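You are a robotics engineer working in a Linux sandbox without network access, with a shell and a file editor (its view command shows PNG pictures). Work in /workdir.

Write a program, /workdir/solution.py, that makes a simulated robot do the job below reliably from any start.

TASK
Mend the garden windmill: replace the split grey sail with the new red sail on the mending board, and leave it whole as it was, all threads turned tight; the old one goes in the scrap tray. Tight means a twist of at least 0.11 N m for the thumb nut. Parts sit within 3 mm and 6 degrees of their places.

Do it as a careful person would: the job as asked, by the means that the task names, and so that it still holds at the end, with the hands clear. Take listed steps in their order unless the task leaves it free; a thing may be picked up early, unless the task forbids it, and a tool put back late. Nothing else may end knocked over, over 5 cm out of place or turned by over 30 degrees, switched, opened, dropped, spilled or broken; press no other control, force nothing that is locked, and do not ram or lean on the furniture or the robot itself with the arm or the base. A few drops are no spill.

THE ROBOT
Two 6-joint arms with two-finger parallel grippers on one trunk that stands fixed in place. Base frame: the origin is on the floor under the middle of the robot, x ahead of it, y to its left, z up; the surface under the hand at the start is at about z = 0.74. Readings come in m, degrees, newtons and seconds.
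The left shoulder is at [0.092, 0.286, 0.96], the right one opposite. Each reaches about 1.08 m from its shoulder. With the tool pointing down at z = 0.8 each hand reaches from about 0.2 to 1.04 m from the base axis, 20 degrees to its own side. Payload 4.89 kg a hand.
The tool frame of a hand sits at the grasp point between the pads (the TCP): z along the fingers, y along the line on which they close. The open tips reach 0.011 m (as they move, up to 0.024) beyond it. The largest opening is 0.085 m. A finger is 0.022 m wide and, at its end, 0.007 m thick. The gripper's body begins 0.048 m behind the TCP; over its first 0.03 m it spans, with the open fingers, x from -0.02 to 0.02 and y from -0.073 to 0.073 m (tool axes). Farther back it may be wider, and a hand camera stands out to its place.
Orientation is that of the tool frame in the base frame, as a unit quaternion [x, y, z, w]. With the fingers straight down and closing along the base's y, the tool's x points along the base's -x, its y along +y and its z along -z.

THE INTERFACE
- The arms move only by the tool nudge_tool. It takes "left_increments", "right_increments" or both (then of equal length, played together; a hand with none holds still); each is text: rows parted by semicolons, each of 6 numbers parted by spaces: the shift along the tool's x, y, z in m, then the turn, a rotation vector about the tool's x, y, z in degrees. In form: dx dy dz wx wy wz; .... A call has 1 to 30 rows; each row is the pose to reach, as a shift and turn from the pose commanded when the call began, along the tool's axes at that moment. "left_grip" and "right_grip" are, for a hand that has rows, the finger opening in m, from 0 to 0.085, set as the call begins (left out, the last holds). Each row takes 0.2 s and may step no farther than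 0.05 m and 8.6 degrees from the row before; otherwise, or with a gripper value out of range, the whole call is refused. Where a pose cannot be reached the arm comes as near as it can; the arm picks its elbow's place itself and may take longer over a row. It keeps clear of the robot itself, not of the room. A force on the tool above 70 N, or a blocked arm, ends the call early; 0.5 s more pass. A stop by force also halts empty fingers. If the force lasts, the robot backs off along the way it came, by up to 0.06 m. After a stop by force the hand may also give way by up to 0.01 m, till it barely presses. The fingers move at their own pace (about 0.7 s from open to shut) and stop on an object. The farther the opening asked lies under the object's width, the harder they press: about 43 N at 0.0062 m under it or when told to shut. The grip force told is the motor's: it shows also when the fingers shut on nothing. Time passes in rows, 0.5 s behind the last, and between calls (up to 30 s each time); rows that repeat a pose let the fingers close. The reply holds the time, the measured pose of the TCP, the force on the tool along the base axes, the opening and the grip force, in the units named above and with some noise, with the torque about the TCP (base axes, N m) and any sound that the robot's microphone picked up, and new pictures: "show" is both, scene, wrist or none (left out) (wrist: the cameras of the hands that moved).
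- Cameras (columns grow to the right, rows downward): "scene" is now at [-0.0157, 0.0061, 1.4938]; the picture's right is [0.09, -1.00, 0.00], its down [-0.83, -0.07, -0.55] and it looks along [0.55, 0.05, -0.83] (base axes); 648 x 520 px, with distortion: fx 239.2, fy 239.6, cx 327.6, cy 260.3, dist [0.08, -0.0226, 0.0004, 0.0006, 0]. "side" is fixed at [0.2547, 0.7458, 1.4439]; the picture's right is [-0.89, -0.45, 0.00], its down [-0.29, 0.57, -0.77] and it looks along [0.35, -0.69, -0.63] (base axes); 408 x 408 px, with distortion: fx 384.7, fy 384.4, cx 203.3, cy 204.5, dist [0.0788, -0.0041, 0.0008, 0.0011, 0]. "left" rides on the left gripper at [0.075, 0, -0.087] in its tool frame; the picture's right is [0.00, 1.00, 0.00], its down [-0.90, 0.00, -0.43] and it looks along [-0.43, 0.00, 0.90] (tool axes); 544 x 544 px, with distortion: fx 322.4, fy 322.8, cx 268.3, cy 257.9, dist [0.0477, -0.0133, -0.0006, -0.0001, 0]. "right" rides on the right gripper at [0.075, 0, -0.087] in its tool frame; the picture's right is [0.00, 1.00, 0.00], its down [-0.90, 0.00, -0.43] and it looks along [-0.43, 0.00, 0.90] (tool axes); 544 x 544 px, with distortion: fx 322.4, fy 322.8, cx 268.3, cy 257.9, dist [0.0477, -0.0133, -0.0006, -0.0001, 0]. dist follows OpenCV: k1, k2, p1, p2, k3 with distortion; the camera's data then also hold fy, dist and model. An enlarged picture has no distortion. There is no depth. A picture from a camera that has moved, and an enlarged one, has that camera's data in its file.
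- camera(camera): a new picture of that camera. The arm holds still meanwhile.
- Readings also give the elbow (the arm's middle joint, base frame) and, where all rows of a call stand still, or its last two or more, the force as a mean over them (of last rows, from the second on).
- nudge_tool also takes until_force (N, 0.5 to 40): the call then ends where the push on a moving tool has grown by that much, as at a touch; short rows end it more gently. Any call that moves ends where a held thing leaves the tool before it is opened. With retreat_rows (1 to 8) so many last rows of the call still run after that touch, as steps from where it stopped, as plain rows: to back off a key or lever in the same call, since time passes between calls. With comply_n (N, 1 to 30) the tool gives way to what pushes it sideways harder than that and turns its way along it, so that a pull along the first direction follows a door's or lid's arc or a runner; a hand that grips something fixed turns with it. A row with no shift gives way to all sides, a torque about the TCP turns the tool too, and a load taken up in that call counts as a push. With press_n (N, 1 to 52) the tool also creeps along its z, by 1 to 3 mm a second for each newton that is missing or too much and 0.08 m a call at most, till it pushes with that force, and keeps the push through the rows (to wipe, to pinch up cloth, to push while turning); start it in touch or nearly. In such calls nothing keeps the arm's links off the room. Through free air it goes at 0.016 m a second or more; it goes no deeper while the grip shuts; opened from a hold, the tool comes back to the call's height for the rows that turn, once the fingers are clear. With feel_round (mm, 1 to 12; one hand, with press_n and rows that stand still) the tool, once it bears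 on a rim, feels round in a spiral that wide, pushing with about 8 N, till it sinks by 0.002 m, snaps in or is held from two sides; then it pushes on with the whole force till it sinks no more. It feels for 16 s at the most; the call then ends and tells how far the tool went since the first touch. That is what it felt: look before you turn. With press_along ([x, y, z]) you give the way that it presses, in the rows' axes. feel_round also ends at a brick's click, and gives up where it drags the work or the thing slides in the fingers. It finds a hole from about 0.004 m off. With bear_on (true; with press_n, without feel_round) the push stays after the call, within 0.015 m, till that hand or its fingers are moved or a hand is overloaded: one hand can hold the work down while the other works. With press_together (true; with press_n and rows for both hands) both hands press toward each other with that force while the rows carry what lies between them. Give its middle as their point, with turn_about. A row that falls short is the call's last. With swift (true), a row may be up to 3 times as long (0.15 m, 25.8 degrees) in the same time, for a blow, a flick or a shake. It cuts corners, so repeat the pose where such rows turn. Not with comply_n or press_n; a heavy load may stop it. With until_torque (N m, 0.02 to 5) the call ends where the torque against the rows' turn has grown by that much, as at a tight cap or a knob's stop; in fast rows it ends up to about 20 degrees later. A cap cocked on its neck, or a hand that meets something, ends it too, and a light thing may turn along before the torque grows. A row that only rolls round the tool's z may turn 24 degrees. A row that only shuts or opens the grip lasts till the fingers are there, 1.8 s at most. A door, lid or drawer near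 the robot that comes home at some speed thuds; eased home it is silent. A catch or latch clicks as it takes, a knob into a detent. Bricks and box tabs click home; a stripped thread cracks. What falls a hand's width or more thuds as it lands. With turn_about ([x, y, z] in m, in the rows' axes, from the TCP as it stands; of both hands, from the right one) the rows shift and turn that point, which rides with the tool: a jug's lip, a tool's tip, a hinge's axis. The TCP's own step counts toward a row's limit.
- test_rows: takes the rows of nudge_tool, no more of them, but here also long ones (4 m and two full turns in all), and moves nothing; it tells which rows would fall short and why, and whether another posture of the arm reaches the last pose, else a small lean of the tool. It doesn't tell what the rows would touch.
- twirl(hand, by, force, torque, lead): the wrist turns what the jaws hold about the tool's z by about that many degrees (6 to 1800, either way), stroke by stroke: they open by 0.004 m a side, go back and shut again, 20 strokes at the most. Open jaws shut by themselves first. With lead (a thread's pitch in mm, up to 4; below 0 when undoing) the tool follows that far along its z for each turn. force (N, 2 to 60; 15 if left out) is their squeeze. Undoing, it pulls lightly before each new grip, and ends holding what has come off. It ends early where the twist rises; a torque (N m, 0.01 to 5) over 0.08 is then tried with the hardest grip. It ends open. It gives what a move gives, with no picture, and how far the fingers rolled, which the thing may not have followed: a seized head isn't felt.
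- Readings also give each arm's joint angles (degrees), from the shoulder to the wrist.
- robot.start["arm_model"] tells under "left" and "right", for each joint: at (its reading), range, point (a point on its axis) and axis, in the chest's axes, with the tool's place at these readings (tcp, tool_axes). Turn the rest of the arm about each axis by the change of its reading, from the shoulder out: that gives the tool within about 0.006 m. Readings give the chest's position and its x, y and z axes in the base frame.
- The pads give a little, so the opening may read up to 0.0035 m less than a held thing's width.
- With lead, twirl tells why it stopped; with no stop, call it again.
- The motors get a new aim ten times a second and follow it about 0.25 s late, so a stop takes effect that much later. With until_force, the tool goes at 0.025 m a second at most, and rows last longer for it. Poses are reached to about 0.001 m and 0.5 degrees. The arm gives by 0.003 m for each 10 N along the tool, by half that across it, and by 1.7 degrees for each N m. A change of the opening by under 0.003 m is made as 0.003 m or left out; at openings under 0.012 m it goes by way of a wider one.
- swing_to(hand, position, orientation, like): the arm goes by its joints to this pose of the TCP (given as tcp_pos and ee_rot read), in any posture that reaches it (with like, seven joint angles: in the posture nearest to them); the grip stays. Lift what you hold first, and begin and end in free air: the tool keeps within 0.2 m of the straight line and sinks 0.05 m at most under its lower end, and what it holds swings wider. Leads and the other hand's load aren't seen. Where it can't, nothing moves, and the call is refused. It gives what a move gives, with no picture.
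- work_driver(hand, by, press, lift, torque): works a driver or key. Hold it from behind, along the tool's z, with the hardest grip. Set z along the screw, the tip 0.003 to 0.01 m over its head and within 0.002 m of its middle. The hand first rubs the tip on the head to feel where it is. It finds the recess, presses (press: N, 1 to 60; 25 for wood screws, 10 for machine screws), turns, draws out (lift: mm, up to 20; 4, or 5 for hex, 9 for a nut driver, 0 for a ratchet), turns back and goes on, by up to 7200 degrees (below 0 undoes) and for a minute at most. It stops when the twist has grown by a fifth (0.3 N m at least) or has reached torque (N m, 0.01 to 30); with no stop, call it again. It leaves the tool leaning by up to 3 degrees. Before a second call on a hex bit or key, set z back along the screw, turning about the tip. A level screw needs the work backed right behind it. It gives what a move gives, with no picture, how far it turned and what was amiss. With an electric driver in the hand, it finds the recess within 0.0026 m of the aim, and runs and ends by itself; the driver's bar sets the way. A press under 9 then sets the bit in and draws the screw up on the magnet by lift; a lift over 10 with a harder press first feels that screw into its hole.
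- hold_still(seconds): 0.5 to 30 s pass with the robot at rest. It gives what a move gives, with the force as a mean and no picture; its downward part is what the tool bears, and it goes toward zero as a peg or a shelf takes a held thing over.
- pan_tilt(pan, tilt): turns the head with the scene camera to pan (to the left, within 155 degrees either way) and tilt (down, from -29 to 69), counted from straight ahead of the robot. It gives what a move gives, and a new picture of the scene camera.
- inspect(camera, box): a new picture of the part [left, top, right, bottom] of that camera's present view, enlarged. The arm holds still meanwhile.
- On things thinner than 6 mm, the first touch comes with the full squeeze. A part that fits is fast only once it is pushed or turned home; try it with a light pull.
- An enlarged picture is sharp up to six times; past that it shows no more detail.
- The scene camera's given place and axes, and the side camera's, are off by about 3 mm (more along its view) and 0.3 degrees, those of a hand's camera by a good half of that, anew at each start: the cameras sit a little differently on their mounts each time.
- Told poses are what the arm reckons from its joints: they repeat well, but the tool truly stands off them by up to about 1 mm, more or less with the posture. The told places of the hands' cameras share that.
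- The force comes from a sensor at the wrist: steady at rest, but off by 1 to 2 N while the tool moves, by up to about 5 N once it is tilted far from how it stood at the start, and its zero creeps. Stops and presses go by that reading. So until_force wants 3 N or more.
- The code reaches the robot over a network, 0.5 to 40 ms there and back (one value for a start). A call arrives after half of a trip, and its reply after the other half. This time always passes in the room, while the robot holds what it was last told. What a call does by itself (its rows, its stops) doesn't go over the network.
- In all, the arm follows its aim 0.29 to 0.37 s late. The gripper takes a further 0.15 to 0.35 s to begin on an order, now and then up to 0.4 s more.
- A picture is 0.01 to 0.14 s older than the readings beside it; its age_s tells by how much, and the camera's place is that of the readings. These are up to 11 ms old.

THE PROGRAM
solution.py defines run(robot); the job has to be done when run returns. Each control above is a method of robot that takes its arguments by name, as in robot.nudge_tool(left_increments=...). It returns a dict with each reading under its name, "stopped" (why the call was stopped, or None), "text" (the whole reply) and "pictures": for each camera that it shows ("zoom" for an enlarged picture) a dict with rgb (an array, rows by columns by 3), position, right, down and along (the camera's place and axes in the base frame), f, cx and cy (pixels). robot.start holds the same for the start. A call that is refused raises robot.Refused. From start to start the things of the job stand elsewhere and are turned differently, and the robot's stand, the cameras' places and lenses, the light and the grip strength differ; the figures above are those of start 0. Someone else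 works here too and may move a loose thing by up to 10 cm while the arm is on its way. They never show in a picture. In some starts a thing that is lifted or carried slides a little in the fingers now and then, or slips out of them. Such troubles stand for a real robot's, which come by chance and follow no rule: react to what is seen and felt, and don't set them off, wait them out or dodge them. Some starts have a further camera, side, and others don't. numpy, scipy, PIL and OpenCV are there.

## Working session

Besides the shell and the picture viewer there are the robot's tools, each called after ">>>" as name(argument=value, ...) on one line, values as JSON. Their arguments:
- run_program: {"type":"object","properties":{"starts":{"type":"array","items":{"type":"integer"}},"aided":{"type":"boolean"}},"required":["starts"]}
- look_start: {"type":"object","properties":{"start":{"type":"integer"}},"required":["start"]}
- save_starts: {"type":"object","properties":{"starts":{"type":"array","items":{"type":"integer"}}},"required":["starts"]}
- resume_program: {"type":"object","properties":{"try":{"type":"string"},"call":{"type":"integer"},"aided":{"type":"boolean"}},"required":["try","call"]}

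Start 0 reads:
clock: 0.0
left_tcp_pos: [0.6345, 0.4192, 1.098]
left_ee_rot: [0.0, 1.0, 0.0, 0.0]
left_ft_force: [0.0, 0.0, 0.0]
left_moment: [0.0, 0.0, 0.0]
left_finger_gap: 0.0851
left_grasp_force: 0.1
left_joint angles: [-13.4, 9.3, 0.0, 86.4, 95.7, 90.0, -13.4]
left_elbow: [0.128, 0.4289, 1.379]
right_tcp_pos: [0.5556, -0.075, 1.0733]
right_ee_rot: [0.001, 1.0, 0.001, 0.001]
right_ft_force: [0.0, 0.0, 0.0]
right_moment: [0.0, 0.0, 0.0]
right_finger_gap: 0.0851
right_grasp_force: 0.0
right_joint angles: [22.0, 13.7, 0.0, 84.7, 98.5, 90.0, 22.1]
right_elbow: [0.1511, -0.376, 1.3731]
chest position: [0.0, -0.0, 0.9599]
chest axes: [[1.0, -0.0002, 0.0], [0.0002, 1.0, 0.0], [0.0, 0.0, 1.0]]
head pan, tilt: [4.9, 56.5]
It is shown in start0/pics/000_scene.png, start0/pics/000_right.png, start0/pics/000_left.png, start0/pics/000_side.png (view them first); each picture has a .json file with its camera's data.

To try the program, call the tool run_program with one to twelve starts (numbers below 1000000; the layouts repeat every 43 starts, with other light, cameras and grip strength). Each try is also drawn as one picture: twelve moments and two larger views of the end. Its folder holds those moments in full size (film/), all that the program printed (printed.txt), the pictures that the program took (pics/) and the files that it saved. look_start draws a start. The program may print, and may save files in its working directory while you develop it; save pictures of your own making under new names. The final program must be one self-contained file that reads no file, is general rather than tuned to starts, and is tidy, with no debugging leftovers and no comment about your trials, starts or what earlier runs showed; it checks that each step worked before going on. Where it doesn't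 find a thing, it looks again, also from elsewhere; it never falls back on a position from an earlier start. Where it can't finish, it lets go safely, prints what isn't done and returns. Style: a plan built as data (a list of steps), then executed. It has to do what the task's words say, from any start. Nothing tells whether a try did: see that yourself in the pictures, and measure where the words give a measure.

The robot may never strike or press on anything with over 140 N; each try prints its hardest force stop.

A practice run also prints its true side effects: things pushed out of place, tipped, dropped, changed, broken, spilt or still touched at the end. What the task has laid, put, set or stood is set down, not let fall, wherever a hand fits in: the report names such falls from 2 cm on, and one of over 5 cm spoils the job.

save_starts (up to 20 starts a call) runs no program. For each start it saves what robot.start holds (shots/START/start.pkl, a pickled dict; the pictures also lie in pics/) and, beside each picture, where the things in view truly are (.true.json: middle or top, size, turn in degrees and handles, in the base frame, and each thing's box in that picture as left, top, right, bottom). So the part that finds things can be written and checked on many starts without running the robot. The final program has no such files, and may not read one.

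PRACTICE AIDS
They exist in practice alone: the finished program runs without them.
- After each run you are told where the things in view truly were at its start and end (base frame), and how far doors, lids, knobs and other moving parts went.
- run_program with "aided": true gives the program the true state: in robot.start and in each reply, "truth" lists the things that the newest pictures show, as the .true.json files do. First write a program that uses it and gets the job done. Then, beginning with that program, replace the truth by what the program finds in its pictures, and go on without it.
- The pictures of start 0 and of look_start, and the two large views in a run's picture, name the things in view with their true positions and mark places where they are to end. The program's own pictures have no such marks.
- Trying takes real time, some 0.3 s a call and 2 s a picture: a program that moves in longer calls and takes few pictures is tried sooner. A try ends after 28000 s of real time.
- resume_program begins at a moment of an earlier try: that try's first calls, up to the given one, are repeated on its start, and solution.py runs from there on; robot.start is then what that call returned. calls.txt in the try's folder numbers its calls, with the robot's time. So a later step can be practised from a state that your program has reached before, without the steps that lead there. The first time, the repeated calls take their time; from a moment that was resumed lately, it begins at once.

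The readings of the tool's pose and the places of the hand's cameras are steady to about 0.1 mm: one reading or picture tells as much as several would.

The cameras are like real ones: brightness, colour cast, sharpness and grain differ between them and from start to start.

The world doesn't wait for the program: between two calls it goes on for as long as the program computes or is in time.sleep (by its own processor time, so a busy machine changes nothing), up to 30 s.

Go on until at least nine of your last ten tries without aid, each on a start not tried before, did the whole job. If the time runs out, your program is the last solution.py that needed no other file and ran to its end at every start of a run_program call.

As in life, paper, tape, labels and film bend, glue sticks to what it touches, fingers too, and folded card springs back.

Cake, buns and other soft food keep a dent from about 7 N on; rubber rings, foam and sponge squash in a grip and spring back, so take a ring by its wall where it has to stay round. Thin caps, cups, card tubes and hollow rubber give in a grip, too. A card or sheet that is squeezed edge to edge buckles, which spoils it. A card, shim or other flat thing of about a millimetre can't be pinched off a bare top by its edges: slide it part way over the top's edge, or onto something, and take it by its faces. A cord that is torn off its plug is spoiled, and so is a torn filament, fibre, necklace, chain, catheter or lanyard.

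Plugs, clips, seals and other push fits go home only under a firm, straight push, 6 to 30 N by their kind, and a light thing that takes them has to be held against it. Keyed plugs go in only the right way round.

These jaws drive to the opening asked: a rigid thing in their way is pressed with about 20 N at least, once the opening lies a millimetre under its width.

```bash
cd /workdir; ls -laR . | head -50; cat start0/pics/*.json; nproc; free -g; python3 -c "import cv2, scipy, numpy; print(cv2.__version__, scipy.__version__, numpy.__version__)"
```

```text
.:
total 16
drwxr-xr-x  4 agent agent 4096 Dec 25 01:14 .
drwxr-xr-x 22 root  root  4096 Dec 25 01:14 ..
drwxr-xr-x  2 agent agent 4096 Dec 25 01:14 pics
drwxr-xr-x  3 agent agent 4096 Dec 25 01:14 start0

./pics:
total 8
drwxr-xr-x 2 agent agent 4096 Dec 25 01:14 .
drwxr-xr-x 4 agent agent 4096 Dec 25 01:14 ..

./start0:
total 12
drwxr-xr-x 3 agent agent 4096 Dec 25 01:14 .
drwxr-xr-x 4 agent agent 4096 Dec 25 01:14 ..
drwxr-xr-x 2 agent agent 4096 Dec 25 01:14 pics

./start0/pics:
total 1708
drwxr-xr-x 2 agent agent   4096 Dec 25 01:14 .
drwxr-xr-x 3 agent agent   4096 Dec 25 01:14 ..
-rw-r--r-- 1 agent agent    275 Jan  1  1970 000_left.json
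-rw-r--r-- 1 agent agent 365341 Jan  1  1970 000_left.png
-rw-r--r-- 1 agent agent    274 Jan  1  1970 000_right.json
-rw-r--r-- 1 agent agent 487074 Jan  1  1970 000_right.png
-rw-r--r-- 1 agent agent    275 Jan  1  1970 000_scene.json
-rw-r--r-- 1 agent agent 601504 Jan  1  1970 000_scene.png
-rw-r--r-- 1 agent agent    277 Jan  1  1970 000_side.json
-rw-r--r-- 1 agent agent 264151 Jan  1  1970 000_side.png
{"position": [0.5594, 0.4191, 1.1851], "right": [0.0001, 1.0, 0.0009], "down": [0.9027, -0.0005, 0.4302], "along": [0.4302, 0.0007, -0.9027], "f": 322.4, "cx": 268.3, "cy": 257.9, "fy": 322.8, "dist": [0.0477, -0.0133, -0.0006, -0.0001, 0], "model": "radial", "age_s": 0.038}{"position": [0.4812, -0.0764, 1.1608], "right": [0.0009, 1.0, 0.0018], "down": [0.9024, -0.0016, 0.431], "along": [0.431, 0.0013, -0.9024], "f": 322.4, "cx": 268.3, "cy": 257.9, "fy": 322.8, "dist": [0.0477, -0.0133, -0.0006, -0.0001, 0], "model": "radial", "age_s": 0.034}{"position": [-0.0157, 0.0061, 1.4938], "right": [0.0852, -0.9964, 0.0], "down": [-0.8307, -0.0711, -0.5522], "along": [0.5502, 0.0471, -0.8337], "f": 239.2, "cx": 327.6, "cy": 260.3, "fy": 239.6, "dist": [0.08, -0.0226, 0.0004, 0.0006, 0], "model": "radial", "age_s": 0.034}{"position": [0.2547, 0.7458, 1.4439], "right": [-0.8928, -0.4504, 0.0], "down": [-0.2855, 0.5659, -0.7734], "along": [0.3484, -0.6905, -0.6339], "f": 384.7, "cx": 203.3, "cy": 204.5, "fy": 384.4, "dist": [0.0788, -0.0041, 0.0008, 0.0011, 0], "model": "radial", "age_s": 0.032}2
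               total        used        free      shared  buff/cache   available
Mem:               3           0           3           0           0           3
Swap:              0           0           0
4.12.0 1.16.1 2.3.5
```

View /workdir/start0/pics/000_scene.png

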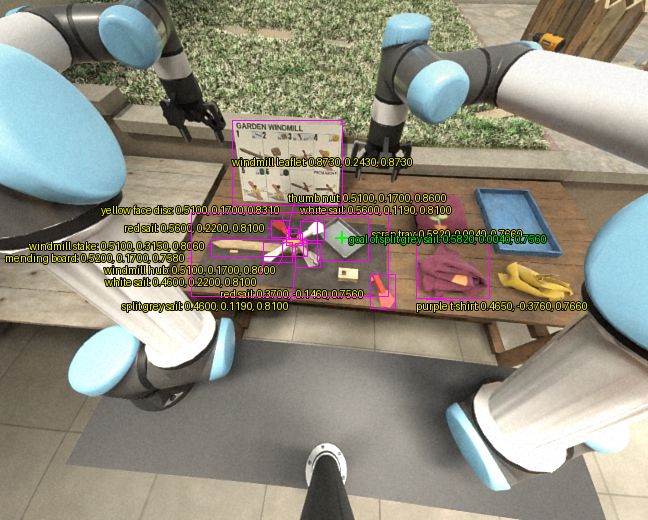

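View /workdir/start0/pics/000_right.png

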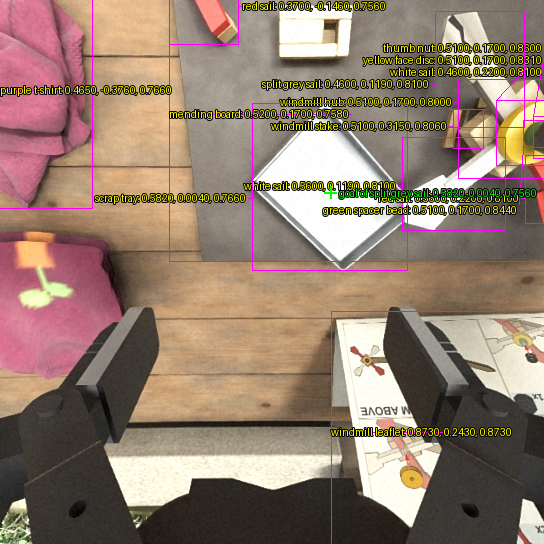

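View /workdir/start0/pics/000_left.png

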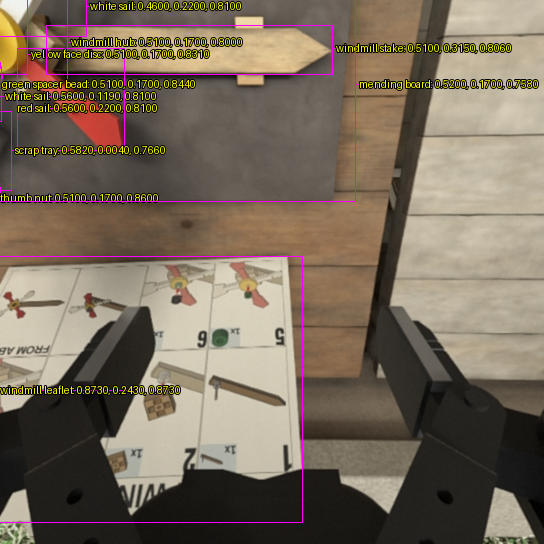

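View /workdir/start0/pics/000_side.png

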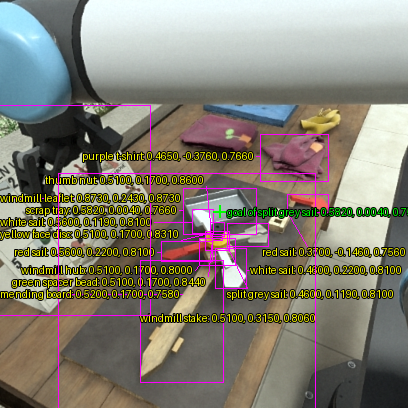

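>>> save_starts(starts=[0,1,2,3,4,5,6,7,8,9,10,11,12,13,14,15,16,17,18,19])

```text
shots/0: start.pkl, pics/000_scene.true.json, pics/000_right.true.json, pics/000_left.true.json, pics/000_side.true.json
shots/1: start.pkl, pics/000_scene.true.json, pics/000_right.true.json, pics/000_left.true.json, pics/000_side.true.json
shots/2: start.pkl, pics/000_scene.true.json, pics/000_right.true.json, pics/000_left.true.json, pics/000_side.true.json
shots/3: start.pkl, pics/000_scene.true.json, pics/000_right.true.json, pics/000_left.true.json, pics/000_side.true.json
shots/4: start.pkl, pics/000_scene.true.json, pics/000_right.true.json, pics/000_left.true.json, pics/000_side.true.json
shots/5: start.pkl, pics/000_scene.true.json, pics/000_right.true.json, pics/000_left.true.json, pics/000_side.true.json
shots/6: start.pkl, pics/000_scene.true.json, pics/000_right.true.json, pics/000_left.true.json, pics/000_side.true.json
shots/7: start.pkl, pics/000_scene.true.json, pics/000_right.true.json, pics/000_left.true.json, pics/000_side.true.json
shots/8: start.pkl, pics/000_scene.true.json, pics/000_right.true.json, pics/000_left.true.json, pics/000_side.true.json
shots/9: start.pkl, pics/000_scene.true.json, pics/000_right.true.json, pics/000_left.true.json, pics/000_side.true.json
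shots/10: start.pkl, pics/000_scene.true.json, pics/000_right.true.json, pics/000_left.true.json, pics/000_side.true.json
shots/11: start.pkl, pics/000_scene.true.json, pics/000_right.true.json, pics/000_left.true.json, pics/000_side.true.json
shots/12: start.pkl, pics/000_scene.true.json, pics/000_right.true.json, pics/000_left.true.json, pics/000_side.true.json
shots/13: start.pkl, pics/000_scene.true.json, pics/000_right.true.json, pics/000_left.true.json, pics/000_side.true.json
shots/14: start.pkl, pics/000_scene.true.json, pics/000_right.true.json, pics/000_left.true.json, pics/000_side.true.json
shots/15: start.pkl, pics/000_scene.true.json, pics/000_right.true.json, pics/000_left.true.json, pics/000_side.true.json
shots/16: start.pkl, pics/000_scene.true.json, pics/000_right.true.json, pics/000_left.true.json, pics/000_side.true.json
shots/17: start.pkl, pics/000_scene.true.json, pics/000_right.true.json, pics/000_left.true.json, pics/000_side.true.json
shots/18: start.pkl, pics/000_scene.true.json, pics/000_right.true.json, pics/000_left.true.json, pics/000_side.true.json
shots/19: start.pkl, pics/000_scene.true.json, pics/000_right.true.json, pics/000_left.true.json, pics/000_side.true.json
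```

>>> save_starts(starts=[20,21,22,23,24,25,26,27,28,29,30,31,32,33,34,35,36,37,38,39])

```text
shots/20: start.pkl, pics/000_scene.true.json, pics/000_right.true.json, pics/000_left.true.json, pics/000_side.true.json
shots/21: start.pkl, pics/000_scene.true.json, pics/000_right.true.json, pics/000_left.true.json, pics/000_side.true.json
shots/22: start.pkl, pics/000_scene.true.json, pics/000_right.true.json, pics/000_left.true.json, pics/000_side.true.json
shots/23: start.pkl, pics/000_scene.true.json, pics/000_right.true.json, pics/000_left.true.json, pics/000_side.true.json
shots/24: start.pkl, pics/000_scene.true.json, pics/000_right.true.json, pics/000_left.true.json, pics/000_side.true.json
shots/25: start.pkl, pics/000_scene.true.json, pics/000_right.true.json, pics/000_left.true.json, pics/000_side.true.json
shots/26: start.pkl, pics/000_scene.true.json, pics/000_right.true.json, pics/000_left.true.json, pics/000_side.true.json
shots/27: start.pkl, pics/000_scene.true.json, pics/000_right.true.json, pics/000_left.true.json, pics/000_side.true.json
shots/28: start.pkl, pics/000_scene.true.json, pics/000_right.true.json, pics/000_left.true.json, pics/000_side.true.json
shots/29: start.pkl, pics/000_scene.true.json, pics/000_right.true.json, pics/000_left.true.json, pics/000_side.true.json
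shots/30: start.pkl, pics/000_scene.true.json, pics/000_right.true.json, pics/000_left.true.json, pics/000_side.true.json
shots/31: start.pkl, pics/000_scene.true.json, pics/000_right.true.json, pics/000_left.true.json, pics/000_side.true.json
shots/32: start.pkl, pics/000_scene.true.json, pics/000_right.true.json, pics/000_left.true.json, pics/000_side.true.json
shots/33: start.pkl, pics/000_scene.true.json, pics/000_right.true.json, pics/000_left.true.json, pics/000_side.true.json
shots/34: start.pkl, pics/000_scene.true.json, pics/000_right.true.json, pics/000_left.true.json, pics/000_side.true.json
shots/35: start.pkl, pics/000_scene.true.json, pics/000_right.true.json, pics/000_left.true.json, pics/000_side.true.json
shots/36: start.pkl, pics/000_scene.true.json, pics/000_right.true.json, pics/000_left.true.json, pics/000_side.true.json
shots/37: start.pkl, pics/000_scene.true.json, pics/000_right.true.json, pics/000_left.true.json, pics/000_side.true.json
shots/38: start.pkl, pics/000_scene.true.json, pics/000_right.true.json, pics/000_left.true.json, pics/000_side.true.json
shots/39: start.pkl, pics/000_scene.true.json, pics/000_right.true.json, pics/000_left.true.json, pics/000_side.true.json
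```

>>> save_starts(starts=[40,41,42,43,44,45,86])

```text
shots/40: start.pkl, pics/000_scene.true.json, pics/000_right.true.json, pics/000_left.true.json, pics/000_side.true.json
shots/41: start.pkl, pics/000_scene.true.json, pics/000_right.true.json, pics/000_left.true.json, pics/000_side.true.json
shots/42: start.pkl, pics/000_scene.true.json, pics/000_right.true.json, pics/000_left.true.json, pics/000_side.true.json
shots/43: start.pkl, pics/000_scene.true.json, pics/000_right.true.json, pics/000_left.true.json, pics/000_side.true.json
shots/44: start.pkl, pics/000_scene.true.json, pics/000_right.true.json, pics/000_left.true.json, pics/000_side.true.json
shots/45: start.pkl, pics/000_scene.true.json, pics/000_right.true.json, pics/000_left.true.json, pics/000_side.true.json
shots/86: start.pkl, pics/000_scene.true.json, pics/000_right.true.json, pics/000_left.true.json, pics/000_side.true.json
```

```bash
cd /workdir; ls shots/0 shots/0/pics; cat shots/0/pics/000_scene.true.json; echo; python3 -c "
import pickle
d=pickle.load(open('shots/0/start.pkl','rb'))
for k,v in d.items():
    if k=='pictures':
        for c,p in v.items(): print(c,{a:(b if a!='rgb' else b.shape) for a,b in p.items()})
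    else: print(k,repr(v))
"
```

```text
shots/0:
pics
start.pkl

shots/0/pics:
000_left.json
000_left.png
000_left.true.json
000_right.json
000_right.png
000_right.true.json
000_scene.json
000_scene.png
000_scene.true.json
000_side.json
000_side.png
000_side.true.json
{"time_s": 0.0, "things": [{"name": "windmill hub", "centre": [0.51, 0.17, 0.8], "size": [0.064, 0.064, 0.024], "yaw": -45.0, "tilt": 0, "foot_top_z": [0.788, 0.812], "box": [282, 239, 307, 256]}, {"name": "white sail", "centre": [0.56, 0.119, 0.81], "size": [0.118, 0.048, 0.036], "yaw": -45.0, "tilt": 3, "foot_top_z": [0.79, 0.831], "box": [300, 221, 324, 240]}, {"name": "red sail", "centre": [0.56, 0.22, 0.81], "size": [0.118, 0.048, 0.036], "yaw": 45.0, "tilt": 3, "foot_top_z": [0.79, 0.831], "box": [271, 220, 289, 237]}, {"name": "white sail", "centre": [0.46, 0.22, 0.81], "size": [0.118, 0.048, 0.036], "yaw": 135.0, "tilt": 3, "foot_top_z": [0.79, 0.831], "box": [263, 242, 292, 262]}, {"name": "red sail", "centre": [0.37, -0.146, 0.756], "size": [0.118, 0.048, 0.036], "yaw": -151.0, "tilt": 21, "foot_top_z": [0.717, 0.795], "box": [370, 274, 395, 308]}, {"name": "yellow face disc", "centre": [0.51, 0.17, 0.831], "size": [0.054, 0.054, 0.012], "yaw": -90.0, "tilt": 0, "foot_top_z": [0.825, 0.837], "box": [286, 233, 302, 245]}, {"name": "green spacer bead", "centre": [0.51, 0.17, 0.844], "size": [0.022, 0.022, 0.014], "yaw": -90.0, "tilt": 0, "foot_top_z": [0.837, 0.851]}, {"name": "thumb nut", "centre": [0.51, 0.17, 0.86], "size": [0.032, 0.032, 0.017], "yaw": -90.0, "tilt": 0, "foot_top_z": [0.851, 0.868], "box": [288, 228, 298, 238]}, {"name": "split grey sail", "centre": [0.46, 0.119, 0.81], "size": [0.118, 0.048, 0.036], "yaw": -135.0, "tilt": 3, "foot_top_z": [0.79, 0.831], "box": [295, 243, 320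, 267]}, {"name": "scrap tray inside", "top": [0.582, 0.004, 0.756], "size": [0.16, 0.11], "yaw": -134.0}, {"name": "scrap tray", "centre": [0.582, 0.004, 0.766], "size": [0.17, 0.12, 0.028], "yaw": -134.0, "tilt": 0, "foot_top_z": [0.752, 0.78], "box": [317, 216, 368, 261]}, {"name": "windmill stake", "centre": [0.51, 0.315, 0.806], "size": [0.35, 0.04, 0.108], "yaw": -90.0, "tilt": 0, "foot_top_z": [0.752, 0.86], "box": [211, 239, 303, 256]}, {"name": "windmill leaflet", "centre": [0.873, 0.243, 0.873], "size": [0.42, 0.193, 0.265], "yaw": -88.0, "tilt": 0, "foot_top_z": [0.74, 1.005], "box": [232, 120, 342, 205]}, {"name": "mending board", "centre": [0.52, 0.17, 0.758], "size": [0.68, 0.32, 0.036], "yaw": -90.0, "tilt": 0, "foot_top_z": [0.74, 0.776], "box": [191, 212, 388, 296]}, {"name": "purple t-shirt", "centre": [0.465, -0.376, 0.766], "corners": [[0.605, -0.39, 0.746], [0.418, -0.267, 0.747], [0.374, -0.327, 0.75], [0.439, -0.492, 0.76]], "top_z": 0.822, "own_corners": [[0.377, -0.329, 0.742], [0.493, -0.447, 0.742], [0.512, -0.425, 0.756], [0.443, -0.302, 0.741]], "lies_open": 0.2, "neck": [0.572, -0.441, 0.748], "box": [416, 243, 489, 298]}]}
stopped None
text 'clock: 0.0\nleft_tcp_pos: [0.6345, 0.4192, 1.098]\nleft_ee_rot: [0.0, 1.0, 0.0, 0.0]\nleft_ft_force: [0.0, 0.0, 0.0]\nleft_moment: [0.0, 0.0, 0.0]\nleft_finger_gap: 0.0851\nleft_grasp_force: 0.1\nleft_joint angles: [-13.4, 9.3, 0.0, 86.4, 95.7, 90.0, -13.4]\nleft_elbow: [0.128, 0.4289, 1.379]\nright_tcp_pos: [0.5556, -0.075, 1.0733]\nright_ee_rot: [0.001, 1.0, 0.001, 0.001]\nright_ft_force: [0.0, 0.0, 0.0]\nright_moment: [0.0, 0.0, 0.0]\nright_finger_gap: 0.0851\nright_grasp_force: 0.0\nright_joint angles: [22.0, 13.7, 0.0, 84.7, 98.5, 90.0, 22.1]\nright_elbow: [0.1511, -0.376, 1.3731]\nchest position: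 [0.0, -0.0, 0.9599]\nchest axes: [[1.0, -0.0002, 0.0], [0.0002, 1.0, 0.0], [0.0, 0.0, 1.0]]\nhead pan, tilt: [4.9, 56.5]'
clock 0.0
left_tcp_pos [0.6345, 0.4192, 1.098]
left_ee_rot [0.0, 1.0, 0.0, 0.0]
left_ft_force [0.0, 0.0, 0.0]
left_moment [0.0, 0.0, 0.0]
left_finger_gap 0.0851
left_grasp_force 0.1
left_joint angles [-13.4, 9.3, 0.0, 86.4, 95.7, 90.0, -13.4]
left_elbow [0.128, 0.4289, 1.379]
right_tcp_pos [0.5556, -0.075, 1.0733]
right_ee_rot [0.001, 1.0, 0.001, 0.001]
right_ft_force [0.0, 0.0, 0.0]
right_moment [0.0, 0.0, 0.0]
right_finger_gap 0.0851
right_grasp_force 0.0
right_joint angles [22.0, 13.7, 0.0, 84.7, 98.5, 90.0, 22.1]
right_elbow [0.1511, -0.376, 1.3731]
chest position [0.0, -0.0, 0.9599]
chest axes [[1.0, -0.0002, 0.0], [0.0002, 1.0, 0.0], [0.0, 0.0, 1.0]]
head pan, tilt [4.9, 56.5]
scene {'position': array([-0.0157,  0.0061,  1.4938]), 'right': array([ 0.0852, -0.9964,  0.    ]), 'down': array([-0.8307, -0.0711, -0.5522]), 'along': array([ 0.5502,  0.0471, -0.8337]), 'f': 239.2, 'cx': 327.6, 'cy': 260.3, 'fy': 239.6, 'dist': array([ 0.08  , -0.0226,  0.0004,  0.0006,  0.    ]), 'model': 'radial', 'age_s': 0.034, 'rgb': (520, 648, 3)}
right {'position': array([ 0.4812, -0.0764,  1.1608]), 'right': array([9.0e-04, 1.0e+00, 1.8e-03]), 'down': array([ 0.9024, -0.0016,  0.431 ]), 'along': array([ 0.431 ,  0.0013, -0.9024]), 'f': 322.4, 'cx': 268.3, 'cy': 257.9, 'fy': 322.8, 'dist': array([ 0.0477, -0.0133, -0.0006, -0.0001,  0.    ]), 'model': 'radial', 'age_s': 0.034, 'rgb': (544, 544, 3)}
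left {'position': array([0.5594, 0.4191, 1.1851]), 'right': array([1.e-04, 1.e+00, 9.e-04]), 'down': array([ 9.027e-01, -5.000e-04,  4.302e-01]), 'along': array([ 4.302e-01,  7.000e-04, -9.027e-01]), 'f': 322.4, 'cx': 268.3, 'cy': 257.9, 'fy': 322.8, 'dist': array([ 0.0477, -0.0133, -0.0006, -0.0001,  0.    ]), 'model': 'radial', 'age_s': 0.038, 'rgb': (544, 544, 3)}
side {'position': array([0.2547, 0.7458, 1.4439]), 'right': array([-0.8928, -0.4504,  0.    ]), 'down': array([-0.2855,  0.5659, -0.7734]), 'along': array([ 0.3484, -0.6905, -0.6339]), 'f': 384.7, 'cx': 203.3, 'cy': 204.5, 'fy': 384.4, 'dist': array([ 0.0788, -0.0041,  0.0008,  0.0011,  0.    ]), 'model': 'radial', 'age_s': 0.032, 'rgb': (408, 408, 3)}
arm_model {'left': {'at': [-13.41, 9.29, 0.0, 86.44, 95.73, 90.0, -13.43], 'range': [[-170.0, 170.0], [-95.0, 112.0], [0.0, 0.0], [2.0, 164.0], [-66.0, 273.0], [-170.0, 170.0], [-175.0, 175.0]], 'point': [[0.06, 0.42, 0.0], [0.092, 0.2858, 0.0], [0.092, 0.2858, 0.0], [0.1284, 0.4291, 0.4194], [0.5078, 0.5196, 0.3803], [0.5373, 0.3961, 0.3803], [0.6345, 0.4193, 0.2803]], 'axis': [[0.0, 0.0, -1.0], [-0.232, 0.9727, 0.0], [0.0, 0.0, 0.0], [-0.232, 0.9727, 0.0], [0.232, -0.9727, 0.0], [0.9727, 0.232, 0.0], [0.0, 0.0, 1.0]], 'slides': [False, False, False, False, False, False, False], 'tcp': [0.6345, 0.4192, 0.1382], 'tool_axes': [[-1.0, 0.0002, 0.0], [0.0002, 1.0, 0.0], [0.0, 0.0, -1.0]]}, 'right': {'at': [22.02, 13.72, 0.0, 84.74, 98.53, 89.95, 22.08], 'range': [[-170.0, 170.0], [-95.0, 112.0], [0.0, 0.0], [2.0, 164.0], [-66.0, 273.0], [-170.0, 170.0], [-175.0, 175.0]], 'point': [[0.06, -0.42, 0.0], [0.0083, -0.2921, 0.0], [0.0083, -0.2921, 0.0], [0.1508, -0.3757, 0.4129], [0.5103, -0.2304, 0.3552], [0.4627, -0.1126, 0.3552], [0.5555, -0.075, 0.2553]], 'axis': [[0.0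, 0.0, 1.0], [-0.3749, 0.9271, 0.0], [0.0, 0.0, 0.0], [-0.3749, 0.9271, 0.0], [0.3749, -0.9271, 0.0], [-0.9271, -0.3749, -0.0013], [0.0009, 0.0012, -1.0]], 'slides': [False, False, False, False, False, False, False], 'tcp': [0.5556, -0.0749, 0.1133], 'tool_axes': [[-1.0, 0.001, -0.0009], [0.001, 1.0, 0.0012], [0.0009, 0.0012, -1.0]]}}
```

```bash
cd /workdir; cat > summ.py <<'E'
import json,pickle,glob,os
for s in sorted(int(x) for x in os.listdir('shots')):
    d=pickle.load(open(f'shots/{s}/start.pkl','rb'))
    T={}
    names=set()
    th=[]
    for f in glob.glob(f'shots/{s}/pics/*.true.json'):
        for t in json.load(open(f))['things']:
            k=(t['name'],tuple(t.get('centre',t.get('top',[]))))
            if k not in T: T[k]=t
    print('== start',s,list(d['pictures']),'L',d['left_tcp_pos'],'R',d['right_tcp_pos'],d['head pan, tilt'],d['chest position'])
    for k,t in sorted(T.items()):
        print('   ',t['name'],t.get('centre',t.get('top')),t.get('size'),t.get('yaw'),t.get('tilt'),t.get('foot_top_z'))
E
python3 summ.py > summ.txt; head -130 summ.txt
```

```text
== start 0 ['scene', 'right', 'left', 'side'] L [0.6345, 0.4192, 1.098] R [0.5556, -0.075, 1.0733] [4.9, 56.5] [0.0, -0.0, 0.9599]
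    green spacer bead [0.51, 0.17, 0.844] [0.022, 0.022, 0.014] -90.0 0 [0.837, 0.851]
    mending board [0.52, 0.17, 0.758] [0.68, 0.32, 0.036] -90.0 0 [0.74, 0.776]
    purple t-shirt [0.465, -0.376, 0.766] None None None None
    red sail [0.37, -0.146, 0.756] [0.118, 0.048, 0.036] -151.0 21 [0.717, 0.795]
    red sail [0.56, 0.22, 0.81] [0.118, 0.048, 0.036] 45.0 3 [0.79, 0.831]
    scrap tray [0.582, 0.004, 0.766] [0.17, 0.12, 0.028] -134.0 0 [0.752, 0.78]
    scrap tray inside [0.582, 0.004, 0.756] [0.16, 0.11] -134.0 None None
    split grey sail [0.46, 0.119, 0.81] [0.118, 0.048, 0.036] -135.0 3 [0.79, 0.831]
    thumb nut [0.51, 0.17, 0.86] [0.032, 0.032, 0.017] -90.0 0 [0.851, 0.868]
    white sail [0.46, 0.22, 0.81] [0.118, 0.048, 0.036] 135.0 3 [0.79, 0.831]
    white sail [0.56, 0.119, 0.81] [0.118, 0.048, 0.036] -45.0 3 [0.79, 0.831]
    windmill hub [0.51, 0.17, 0.8] [0.064, 0.064, 0.024] -45.0 0 [0.788, 0.812]
    windmill leaflet [0.873, 0.243, 0.873] [0.42, 0.193, 0.265] -88.0 0 [0.74, 1.005]
    windmill stake [0.51, 0.315, 0.806] [0.35, 0.04, 0.108] -90.0 0 [0.752, 0.86]
    yellow face disc [0.51, 0.17, 0.831] [0.054, 0.054, 0.012] -90.0 0 [0.825, 0.837]
== start 1 ['scene', 'right', 'left', 'side'] L [0.6323, 0.2599, 1.0045] R [0.637, -0.3069, 1.0071] [-5.7, 44.6] [-0.0002, -0.0001, 0.9601]
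    folded purple t-shirt [0.909, -0.541, 0.75] [0.215, 0.244, 0.021] -91.0 0 [0.738, 0.762]
    folded purple t-shirt [0.911, -0.533, 0.771] [0.215, 0.244, 0.021] -89.0 0 [0.761, 0.781]
    green spacer bead [0.66, 0.02, 0.844] [0.022, 0.022, 0.014] -90.0 0 [0.837, 0.851]
    mending board [0.67, 0.02, 0.758] [0.68, 0.32, 0.036] -90.0 0 [0.74, 0.776]
    purple t-shirt [0.615, -0.526, 0.766] None None None None
    red sail [0.537, -0.253, 0.772] [0.118, 0.048, 0.036] 56.0 23 [0.745, 0.8]
    red sail [0.71, 0.07, 0.81] [0.118, 0.048, 0.036] 45.0 3 [0.79, 0.831]
    scrap tray [0.683, -0.165, 0.766] [0.17, 0.12, 0.028] 93.0 0 [0.752, 0.78]
    scrap tray inside [0.683, -0.165, 0.756] [0.16, 0.11] 93.0 None None
    split grey sail [0.61, -0.031, 0.81] [0.118, 0.048, 0.036] -135.0 3 [0.79, 0.831]
    thumb nut [0.66, 0.02, 0.86] [0.032, 0.032, 0.017] -90.0 0 [0.851, 0.868]
    white sail [0.61, 0.07, 0.81] [0.118, 0.048, 0.036] 135.0 3 [0.79, 0.831]
    white sail [0.71, -0.031, 0.81] [0.118, 0.048, 0.036] -45.0 3 [0.79, 0.831]
    windmill hub [0.66, 0.02, 0.8] [0.064, 0.064, 0.024] -45.0 0 [0.788, 0.812]
    windmill stake [0.66, 0.165, 0.806] [0.35, 0.04, 0.108] -90.0 0 [0.752, 0.86]
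    yellow face disc [0.66, 0.02, 0.831] [0.054, 0.054, 0.012] -90.0 0 [0.825, 0.837]
== start 2 ['scene', 'right', 'left', 'side'] L [0.5401, 0.149, 1.0935] R [0.7066, -0.3289, 1.0298] [-13.5, 48.9] [-0.0002, -0.0001, 0.9601]
    folded purple t-shirt [0.909, -0.541, 0.75] [0.215, 0.244, 0.021] -91.0 0 [0.738, 0.762]
    folded purple t-shirt [0.911, -0.533, 0.771] [0.215, 0.244, 0.021] -89.0 0 [0.761, 0.781]
    green spacer bead [0.66, 0.02, 0.844] [0.022, 0.022, 0.014] -90.0 0 [0.837, 0.851]
    mending board [0.67, 0.02, 0.758] [0.68, 0.32, 0.036] -90.0 0 [0.74, 0.776]
    purple t-shirt [0.615, -0.526, 0.766] None None None None
    red sail [0.523, -0.276, 0.756] [0.118, 0.048, 0.036] -175.0 22 [0.716, 0.796]
    red sail [0.71, 0.07, 0.81] [0.118, 0.048, 0.036] 45.0 3 [0.79, 0.831]
    scrap tray [0.75, -0.225, 0.766] [0.17, 0.12, 0.028] -90.0 0 [0.752, 0.78]
    scrap tray inside [0.75, -0.225, 0.756] [0.16, 0.11] -90.0 None None
    split grey sail [0.61, -0.031, 0.81] [0.118, 0.048, 0.036] -135.0 3 [0.79, 0.831]
    thumb nut [0.66, 0.02, 0.86] [0.032, 0.032, 0.017] -90.0 0 [0.851, 0.868]
    white sail [0.61, 0.07, 0.81] [0.118, 0.048, 0.036] 135.0 3 [0.79, 0.831]
    white sail [0.71, -0.031, 0.81] [0.118, 0.048, 0.036] -45.0 3 [0.79, 0.831]
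    windmill hub [0.66, 0.02, 0.8] [0.064, 0.064, 0.024] -45.0 0 [0.788, 0.812]
    windmill stake [0.66, 0.165, 0.806] [0.35, 0.04, 0.108] -90.0 0 [0.752, 0.86]
    yellow face disc [0.66, 0.02, 0.831] [0.054, 0.054, 0.012] -90.0 0 [0.825, 0.837]
== start 3 ['scene', 'right', 'left', 'side'] L [0.6519, 0.3559, 1.0686] R [0.5953, -0.2042, 1.064] [3.0, 39.7] [0.0001, 0.0, 0.9602]
    green spacer bead [0.66, 0.12, 0.844] [0.022, 0.022, 0.014] -90.0 0 [0.837, 0.851]
    mending board [0.67, 0.12, 0.758] [0.68, 0.32, 0.036] -90.0 0 [0.74, 0.776]
    purple t-shirt [0.615, -0.426, 0.766] None None None None
    red sail [0.606, -0.188, 0.761] [0.118, 0.048, 0.036] -177.0 20 [0.725, 0.797]
    red sail [0.71, 0.17, 0.81] [0.118, 0.048, 0.036] 45.0 3 [0.79, 0.831]
    scrap tray [0.687, -0.088, 0.766] [0.17, 0.12, 0.028] -1.0 0 [0.752, 0.78]
    scrap tray inside [0.687, -0.088, 0.756] [0.16, 0.11] -1.0 None None
    split grey sail [0.61, 0.069, 0.81] [0.118, 0.048, 0.036] -135.0 3 [0.79, 0.831]
    thumb nut [0.66, 0.12, 0.86] [0.032, 0.032, 0.017] -90.0 0 [0.851, 0.868]
    white sail [0.61, 0.17, 0.81] [0.118, 0.048, 0.036] 135.0 3 [0.79, 0.831]
    white sail [0.71, 0.069, 0.81] [0.118, 0.048, 0.036] -45.0 3 [0.79, 0.831]
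    windmill hub [0.66, 0.12, 0.8] [0.064, 0.064, 0.024] -45.0 0 [0.788, 0.812]
    windmill leaflet [1.005, 0.217, 0.873] [0.42, 0.193, 0.265] -84.0 0 [0.74, 1.005]
    windmill stake [0.66, 0.265, 0.806] [0.35, 0.04, 0.108] -90.0 0 [0.752, 0.86]
    yellow face disc [0.66, 0.12, 0.831] [0.054, 0.054, 0.012] -90.0 0 [0.825, 0.837]
== start 4 ['scene', 'right', 'left', 'side'] L [0.5458, 0.362, 1.0436] R [0.6115, -0.1696, 1.0225] [3.3, 53.5] [-0.0002, -0.0, 0.9598]
    folded purple t-shirt [0.809, -0.391, 0.75] [0.215, 0.244, 0.021] -91.0 0 [0.738, 0.762]
    folded purple t-shirt [0.811, -0.383, 0.771] [0.215, 0.244, 0.021] -89.0 0 [0.761, 0.781]
    green spacer bead [0.56, 0.17, 0.844] [0.022, 0.022, 0.014] -90.0 0 [0.837, 0.851]
    mending board [0.57, 0.17, 0.758] [0.68, 0.32, 0.036] -90.0 0 [0.74, 0.776]
    purple t-shirt [0.515, -0.376, 0.766] None None None None
    red sail [0.438, -0.117, 0.76] [0.118, 0.048, 0.036] 124.0 43 [0.719, 0.802]
    red sail [0.61, 0.22, 0.81] [0.118, 0.048, 0.036] 45.0 3 [0.79, 0.831]
    scrap tray [0.625, 0.01, 0.766] [0.17, 0.12, 0.028] 102.0 0 [0.752, 0.78]
    scrap tray inside [0.625, 0.01, 0.756] [0.16, 0.11] 102.0 None None
    split grey sail [0.51, 0.119, 0.81] [0.118, 0.048, 0.036] -135.0 3 [0.79, 0.831]
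    thumb nut [0.56, 0.17, 0.86] [0.032, 0.032, 0.017] -90.0 0 [0.851, 0.868]
    white sail [0.51, 0.22, 0.81] [0.118, 0.048, 0.036] 135.0 3 [0.79, 0.831]
    white sail [0.61, 0.119, 0.81] [0.118, 0.048, 0.036] -45.0 3 [0.79, 0.831]
    windmill hub [0.56, 0.17, 0.8] [0.064, 0.064, 0.024] -45.0 0 [0.788, 0.812]
    windmill stake [0.56, 0.315, 0.806] [0.35, 0.04, 0.108] -90.0 0 [0.752, 0.86]
    yellow face disc [0.56, 0.17, 0.831] [0.054, 0.054, 0.012] -90.0 0 [0.825, 0.837]
== start 5 ['scene', 'right', 'left', 'side'] L [0.6525, 0.4022, 1.0777] R [0.6107, -0.1398, 1.0267] [11.3, 51.0] [0.0002, -0.0, 0.96]
    folded purple t-shirt [0.811, -0.383, 0.771] [0.215, 0.244, 0.021] -89.0 0 [0.761, 0.781]
    green spacer bead [0.56, 0.17, 0.844] [0.022, 0.022, 0.014] -90.0 0 [0.837, 0.851]
    mending board [0.57, 0.17, 0.758] [0.68, 0.32, 0.036] -90.0 0 [0.74, 0.776]
    purple t-shirt [0.515, -0.376, 0.766] None None None None
    red sail [0.505, -0.147, 0.758] [0.118, 0.048, 0.036] -120.0 32 [0.716, 0.801]
    red sail [0.61, 0.22, 0.81] [0.118, 0.048, 0.036] 45.0 3 [0.79, 0.831]
    scrap tray [0.65, -0.075, 0.766] [0.17, 0.12, 0.028] -90.0 0 [0.752, 0.78]
    scrap tray inside [0.65, -0.075, 0.756] [0.16, 0.11] -90.0 None None
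    split grey sail [0.51, 0.119, 0.81] [0.118, 0.048, 0.036] -135.0 3 [0.79, 0.831]
    thumb nut [0.56, 0.17, 0.86] [0.032, 0.032, 0.017] -90.0 0 [0.851, 0.868]
    white sail [0.51, 0.22, 0.81] [0.118, 0.048, 0.036] 135.0 3 [0.79, 0.831]
    white sail [0.61, 0.119, 0.81] [0.118, 0.048, 0.036] -45.0 3 [0.79, 0.831]
    windmill hub [0.56, 0.17, 0.8] [0.064, 0.064, 0.024] -45.0 0 [0.788, 0.812]
    windmill leaflet [0.861, 0.199, 0.873] [0.42, 0.193, 0.265] -94.0 0 [0.74, 1.005]
    windmill stake [0.56, 0.315, 0.806] [0.35, 0.04, 0.108] -90.0 0 [0.752, 0.86]
    yellow face disc [0.56, 0.17, 0.831] [0.054, 0.054, 0.012] -90.0 0 [0.825, 0.837]
== start 6 ['scene', 'right', 'left', 'side'] L [0.5296, 0.4469, 1.0819] R [0.5573, -0.0565, 1.0253] [6.6, 51.9] [-0.0002, -0.0001, 0.9601]
    green spacer bead [0.61, 0.17, 0.844] [0.022, 0.022, 0.014] -90.0 0 [0.837, 0.851]
    mending board [0.62, 0.17, 0.758] [0.68, 0.32, 0.036] -90.0 0 [0.74, 0.776]
    purple t-shirt [0.565, -0.376, 0.766] None None None None
    red sail [0.484, -0.065, 0.762] [0.118, 0.048, 0.036] -39.0 17 [0.735, 0.789]
    red sail [0.66, 0.22, 0.81] [0.118, 0.048, 0.036] 45.0 3 [0.79, 0.831]
    scrap tray [0.649, -0.01, 0.766] [0.17, 0.12, 0.028] -72.0 0 [0.752, 0.78]
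    scrap tray inside [0.649, -0.01, 0.756] [0.16, 0.11] -72.0 None None
    split grey sail [0.56, 0.119, 0.81] [0.118, 0.048, 0.036] -135.0 3 [0.79, 0.831]
    thumb nut [0.61, 0.17, 0.86] [0.032, 0.032, 0.017] -90.0 0 [0.851, 0.868]
    white sail [0.56, 0.22, 0.81] [0.118, 0.048, 0.036] 135.0 3 [0.79, 0.831]
    white sail [0.66, 0.119, 0.81] [0.118, 0.048, 0.036] -45.0 3 [0.79, 0.831]
    windmill hub [0.61, 0.17, 0.8] [0.064, 0.064, 0.024] -45.0 0 [0.788, 0.812]
    windmill stake [0.61, 0.315, 0.806] [0.35, 0.04, 0.108] -90.0 0 [0.752, 0.86]
    yellow face disc [0.61, 0.17, 0.831] [0.054, 0.054, 0.012] -90.0 0 [0.825, 0.837]
== start 7 ['scene', 'right', 'left', 'side'] L [0.553, 0.0934, 1.0474] R [0.5155, -0.295, 1.1] [-13.0, 53.2] [0.0002, -0.0001, 0.96]
    green spacer bead [0.56, -0.03, 0.844] [0.022, 0.022, 0.014] -90.0 0 [0.837, 0.851]
    mending board [0.57, -0.03, 0.758] [0.68, 0.32, 0.036] -90.0 0 [0.74, 0.776]
    purple t-shirt [0.515, -0.576, 0.766] None None None None
    red sail [0.425, -0.303, 0.761] [0.118, 0.048, 0.036] 129.0 58 [0.722, 0.799]
    red sail [0.61, 0.02, 0.81] [0.118, 0.048, 0.036] 45.0 3 [0.79, 0.831]
    scrap tray [0.641, -0.195, 0.766] [0.17, 0.12, 0.028] -69.0 0 [0.752, 0.78]
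    scrap tray inside [0.641, -0.195, 0.756] [0.16, 0.11] -69.0 None None
    split grey sail [0.51, -0.08, 0.81] [0.118, 0.048, 0.036] -135.0 3 [0.79, 0.831]
    thumb nut [0.56, -0.03, 0.86] [0.032, 0.032, 0.017] -90.0 0 [0.851, 0.868]
    white sail [0.51, 0.02, 0.81] [0.118, 0.048, 0.036] 135.0 3 [0.79, 0.831]
    white sail [0.61, -0.08, 0.81] [0.118, 0.048, 0.036] -45.0 3 [0.79, 0.831]
    windmill hub [0.56, -0.03, 0.8] [0.064, 0.064, 0.024] -45.0 0 [0.788, 0.812]
    windmill leaflet [0.87, 0.04, 0.873] [0.42, 0.193, 0.265] -83.0 0 [0.74, 1.005]
    windmill stake [0.56, 0.115, 0.806] [0.35, 0.04, 0.108] -90.0 0 [0.752, 0.86]
```

```bash
cd /workdir; python3 -c "
from PIL import Image
W=Image.new('RGB',(4*500,3*400))
for i in range(12):
    im=Image.open(f'shots/{i}/pics/000_scene.png').crop((140,110,520,350)).resize((500,316),Image.LANCZOS)
    W.paste(im,((i%4)*500,(i//4)*400))
W.save('pics/m.png')"
```

```text
(no output)
```

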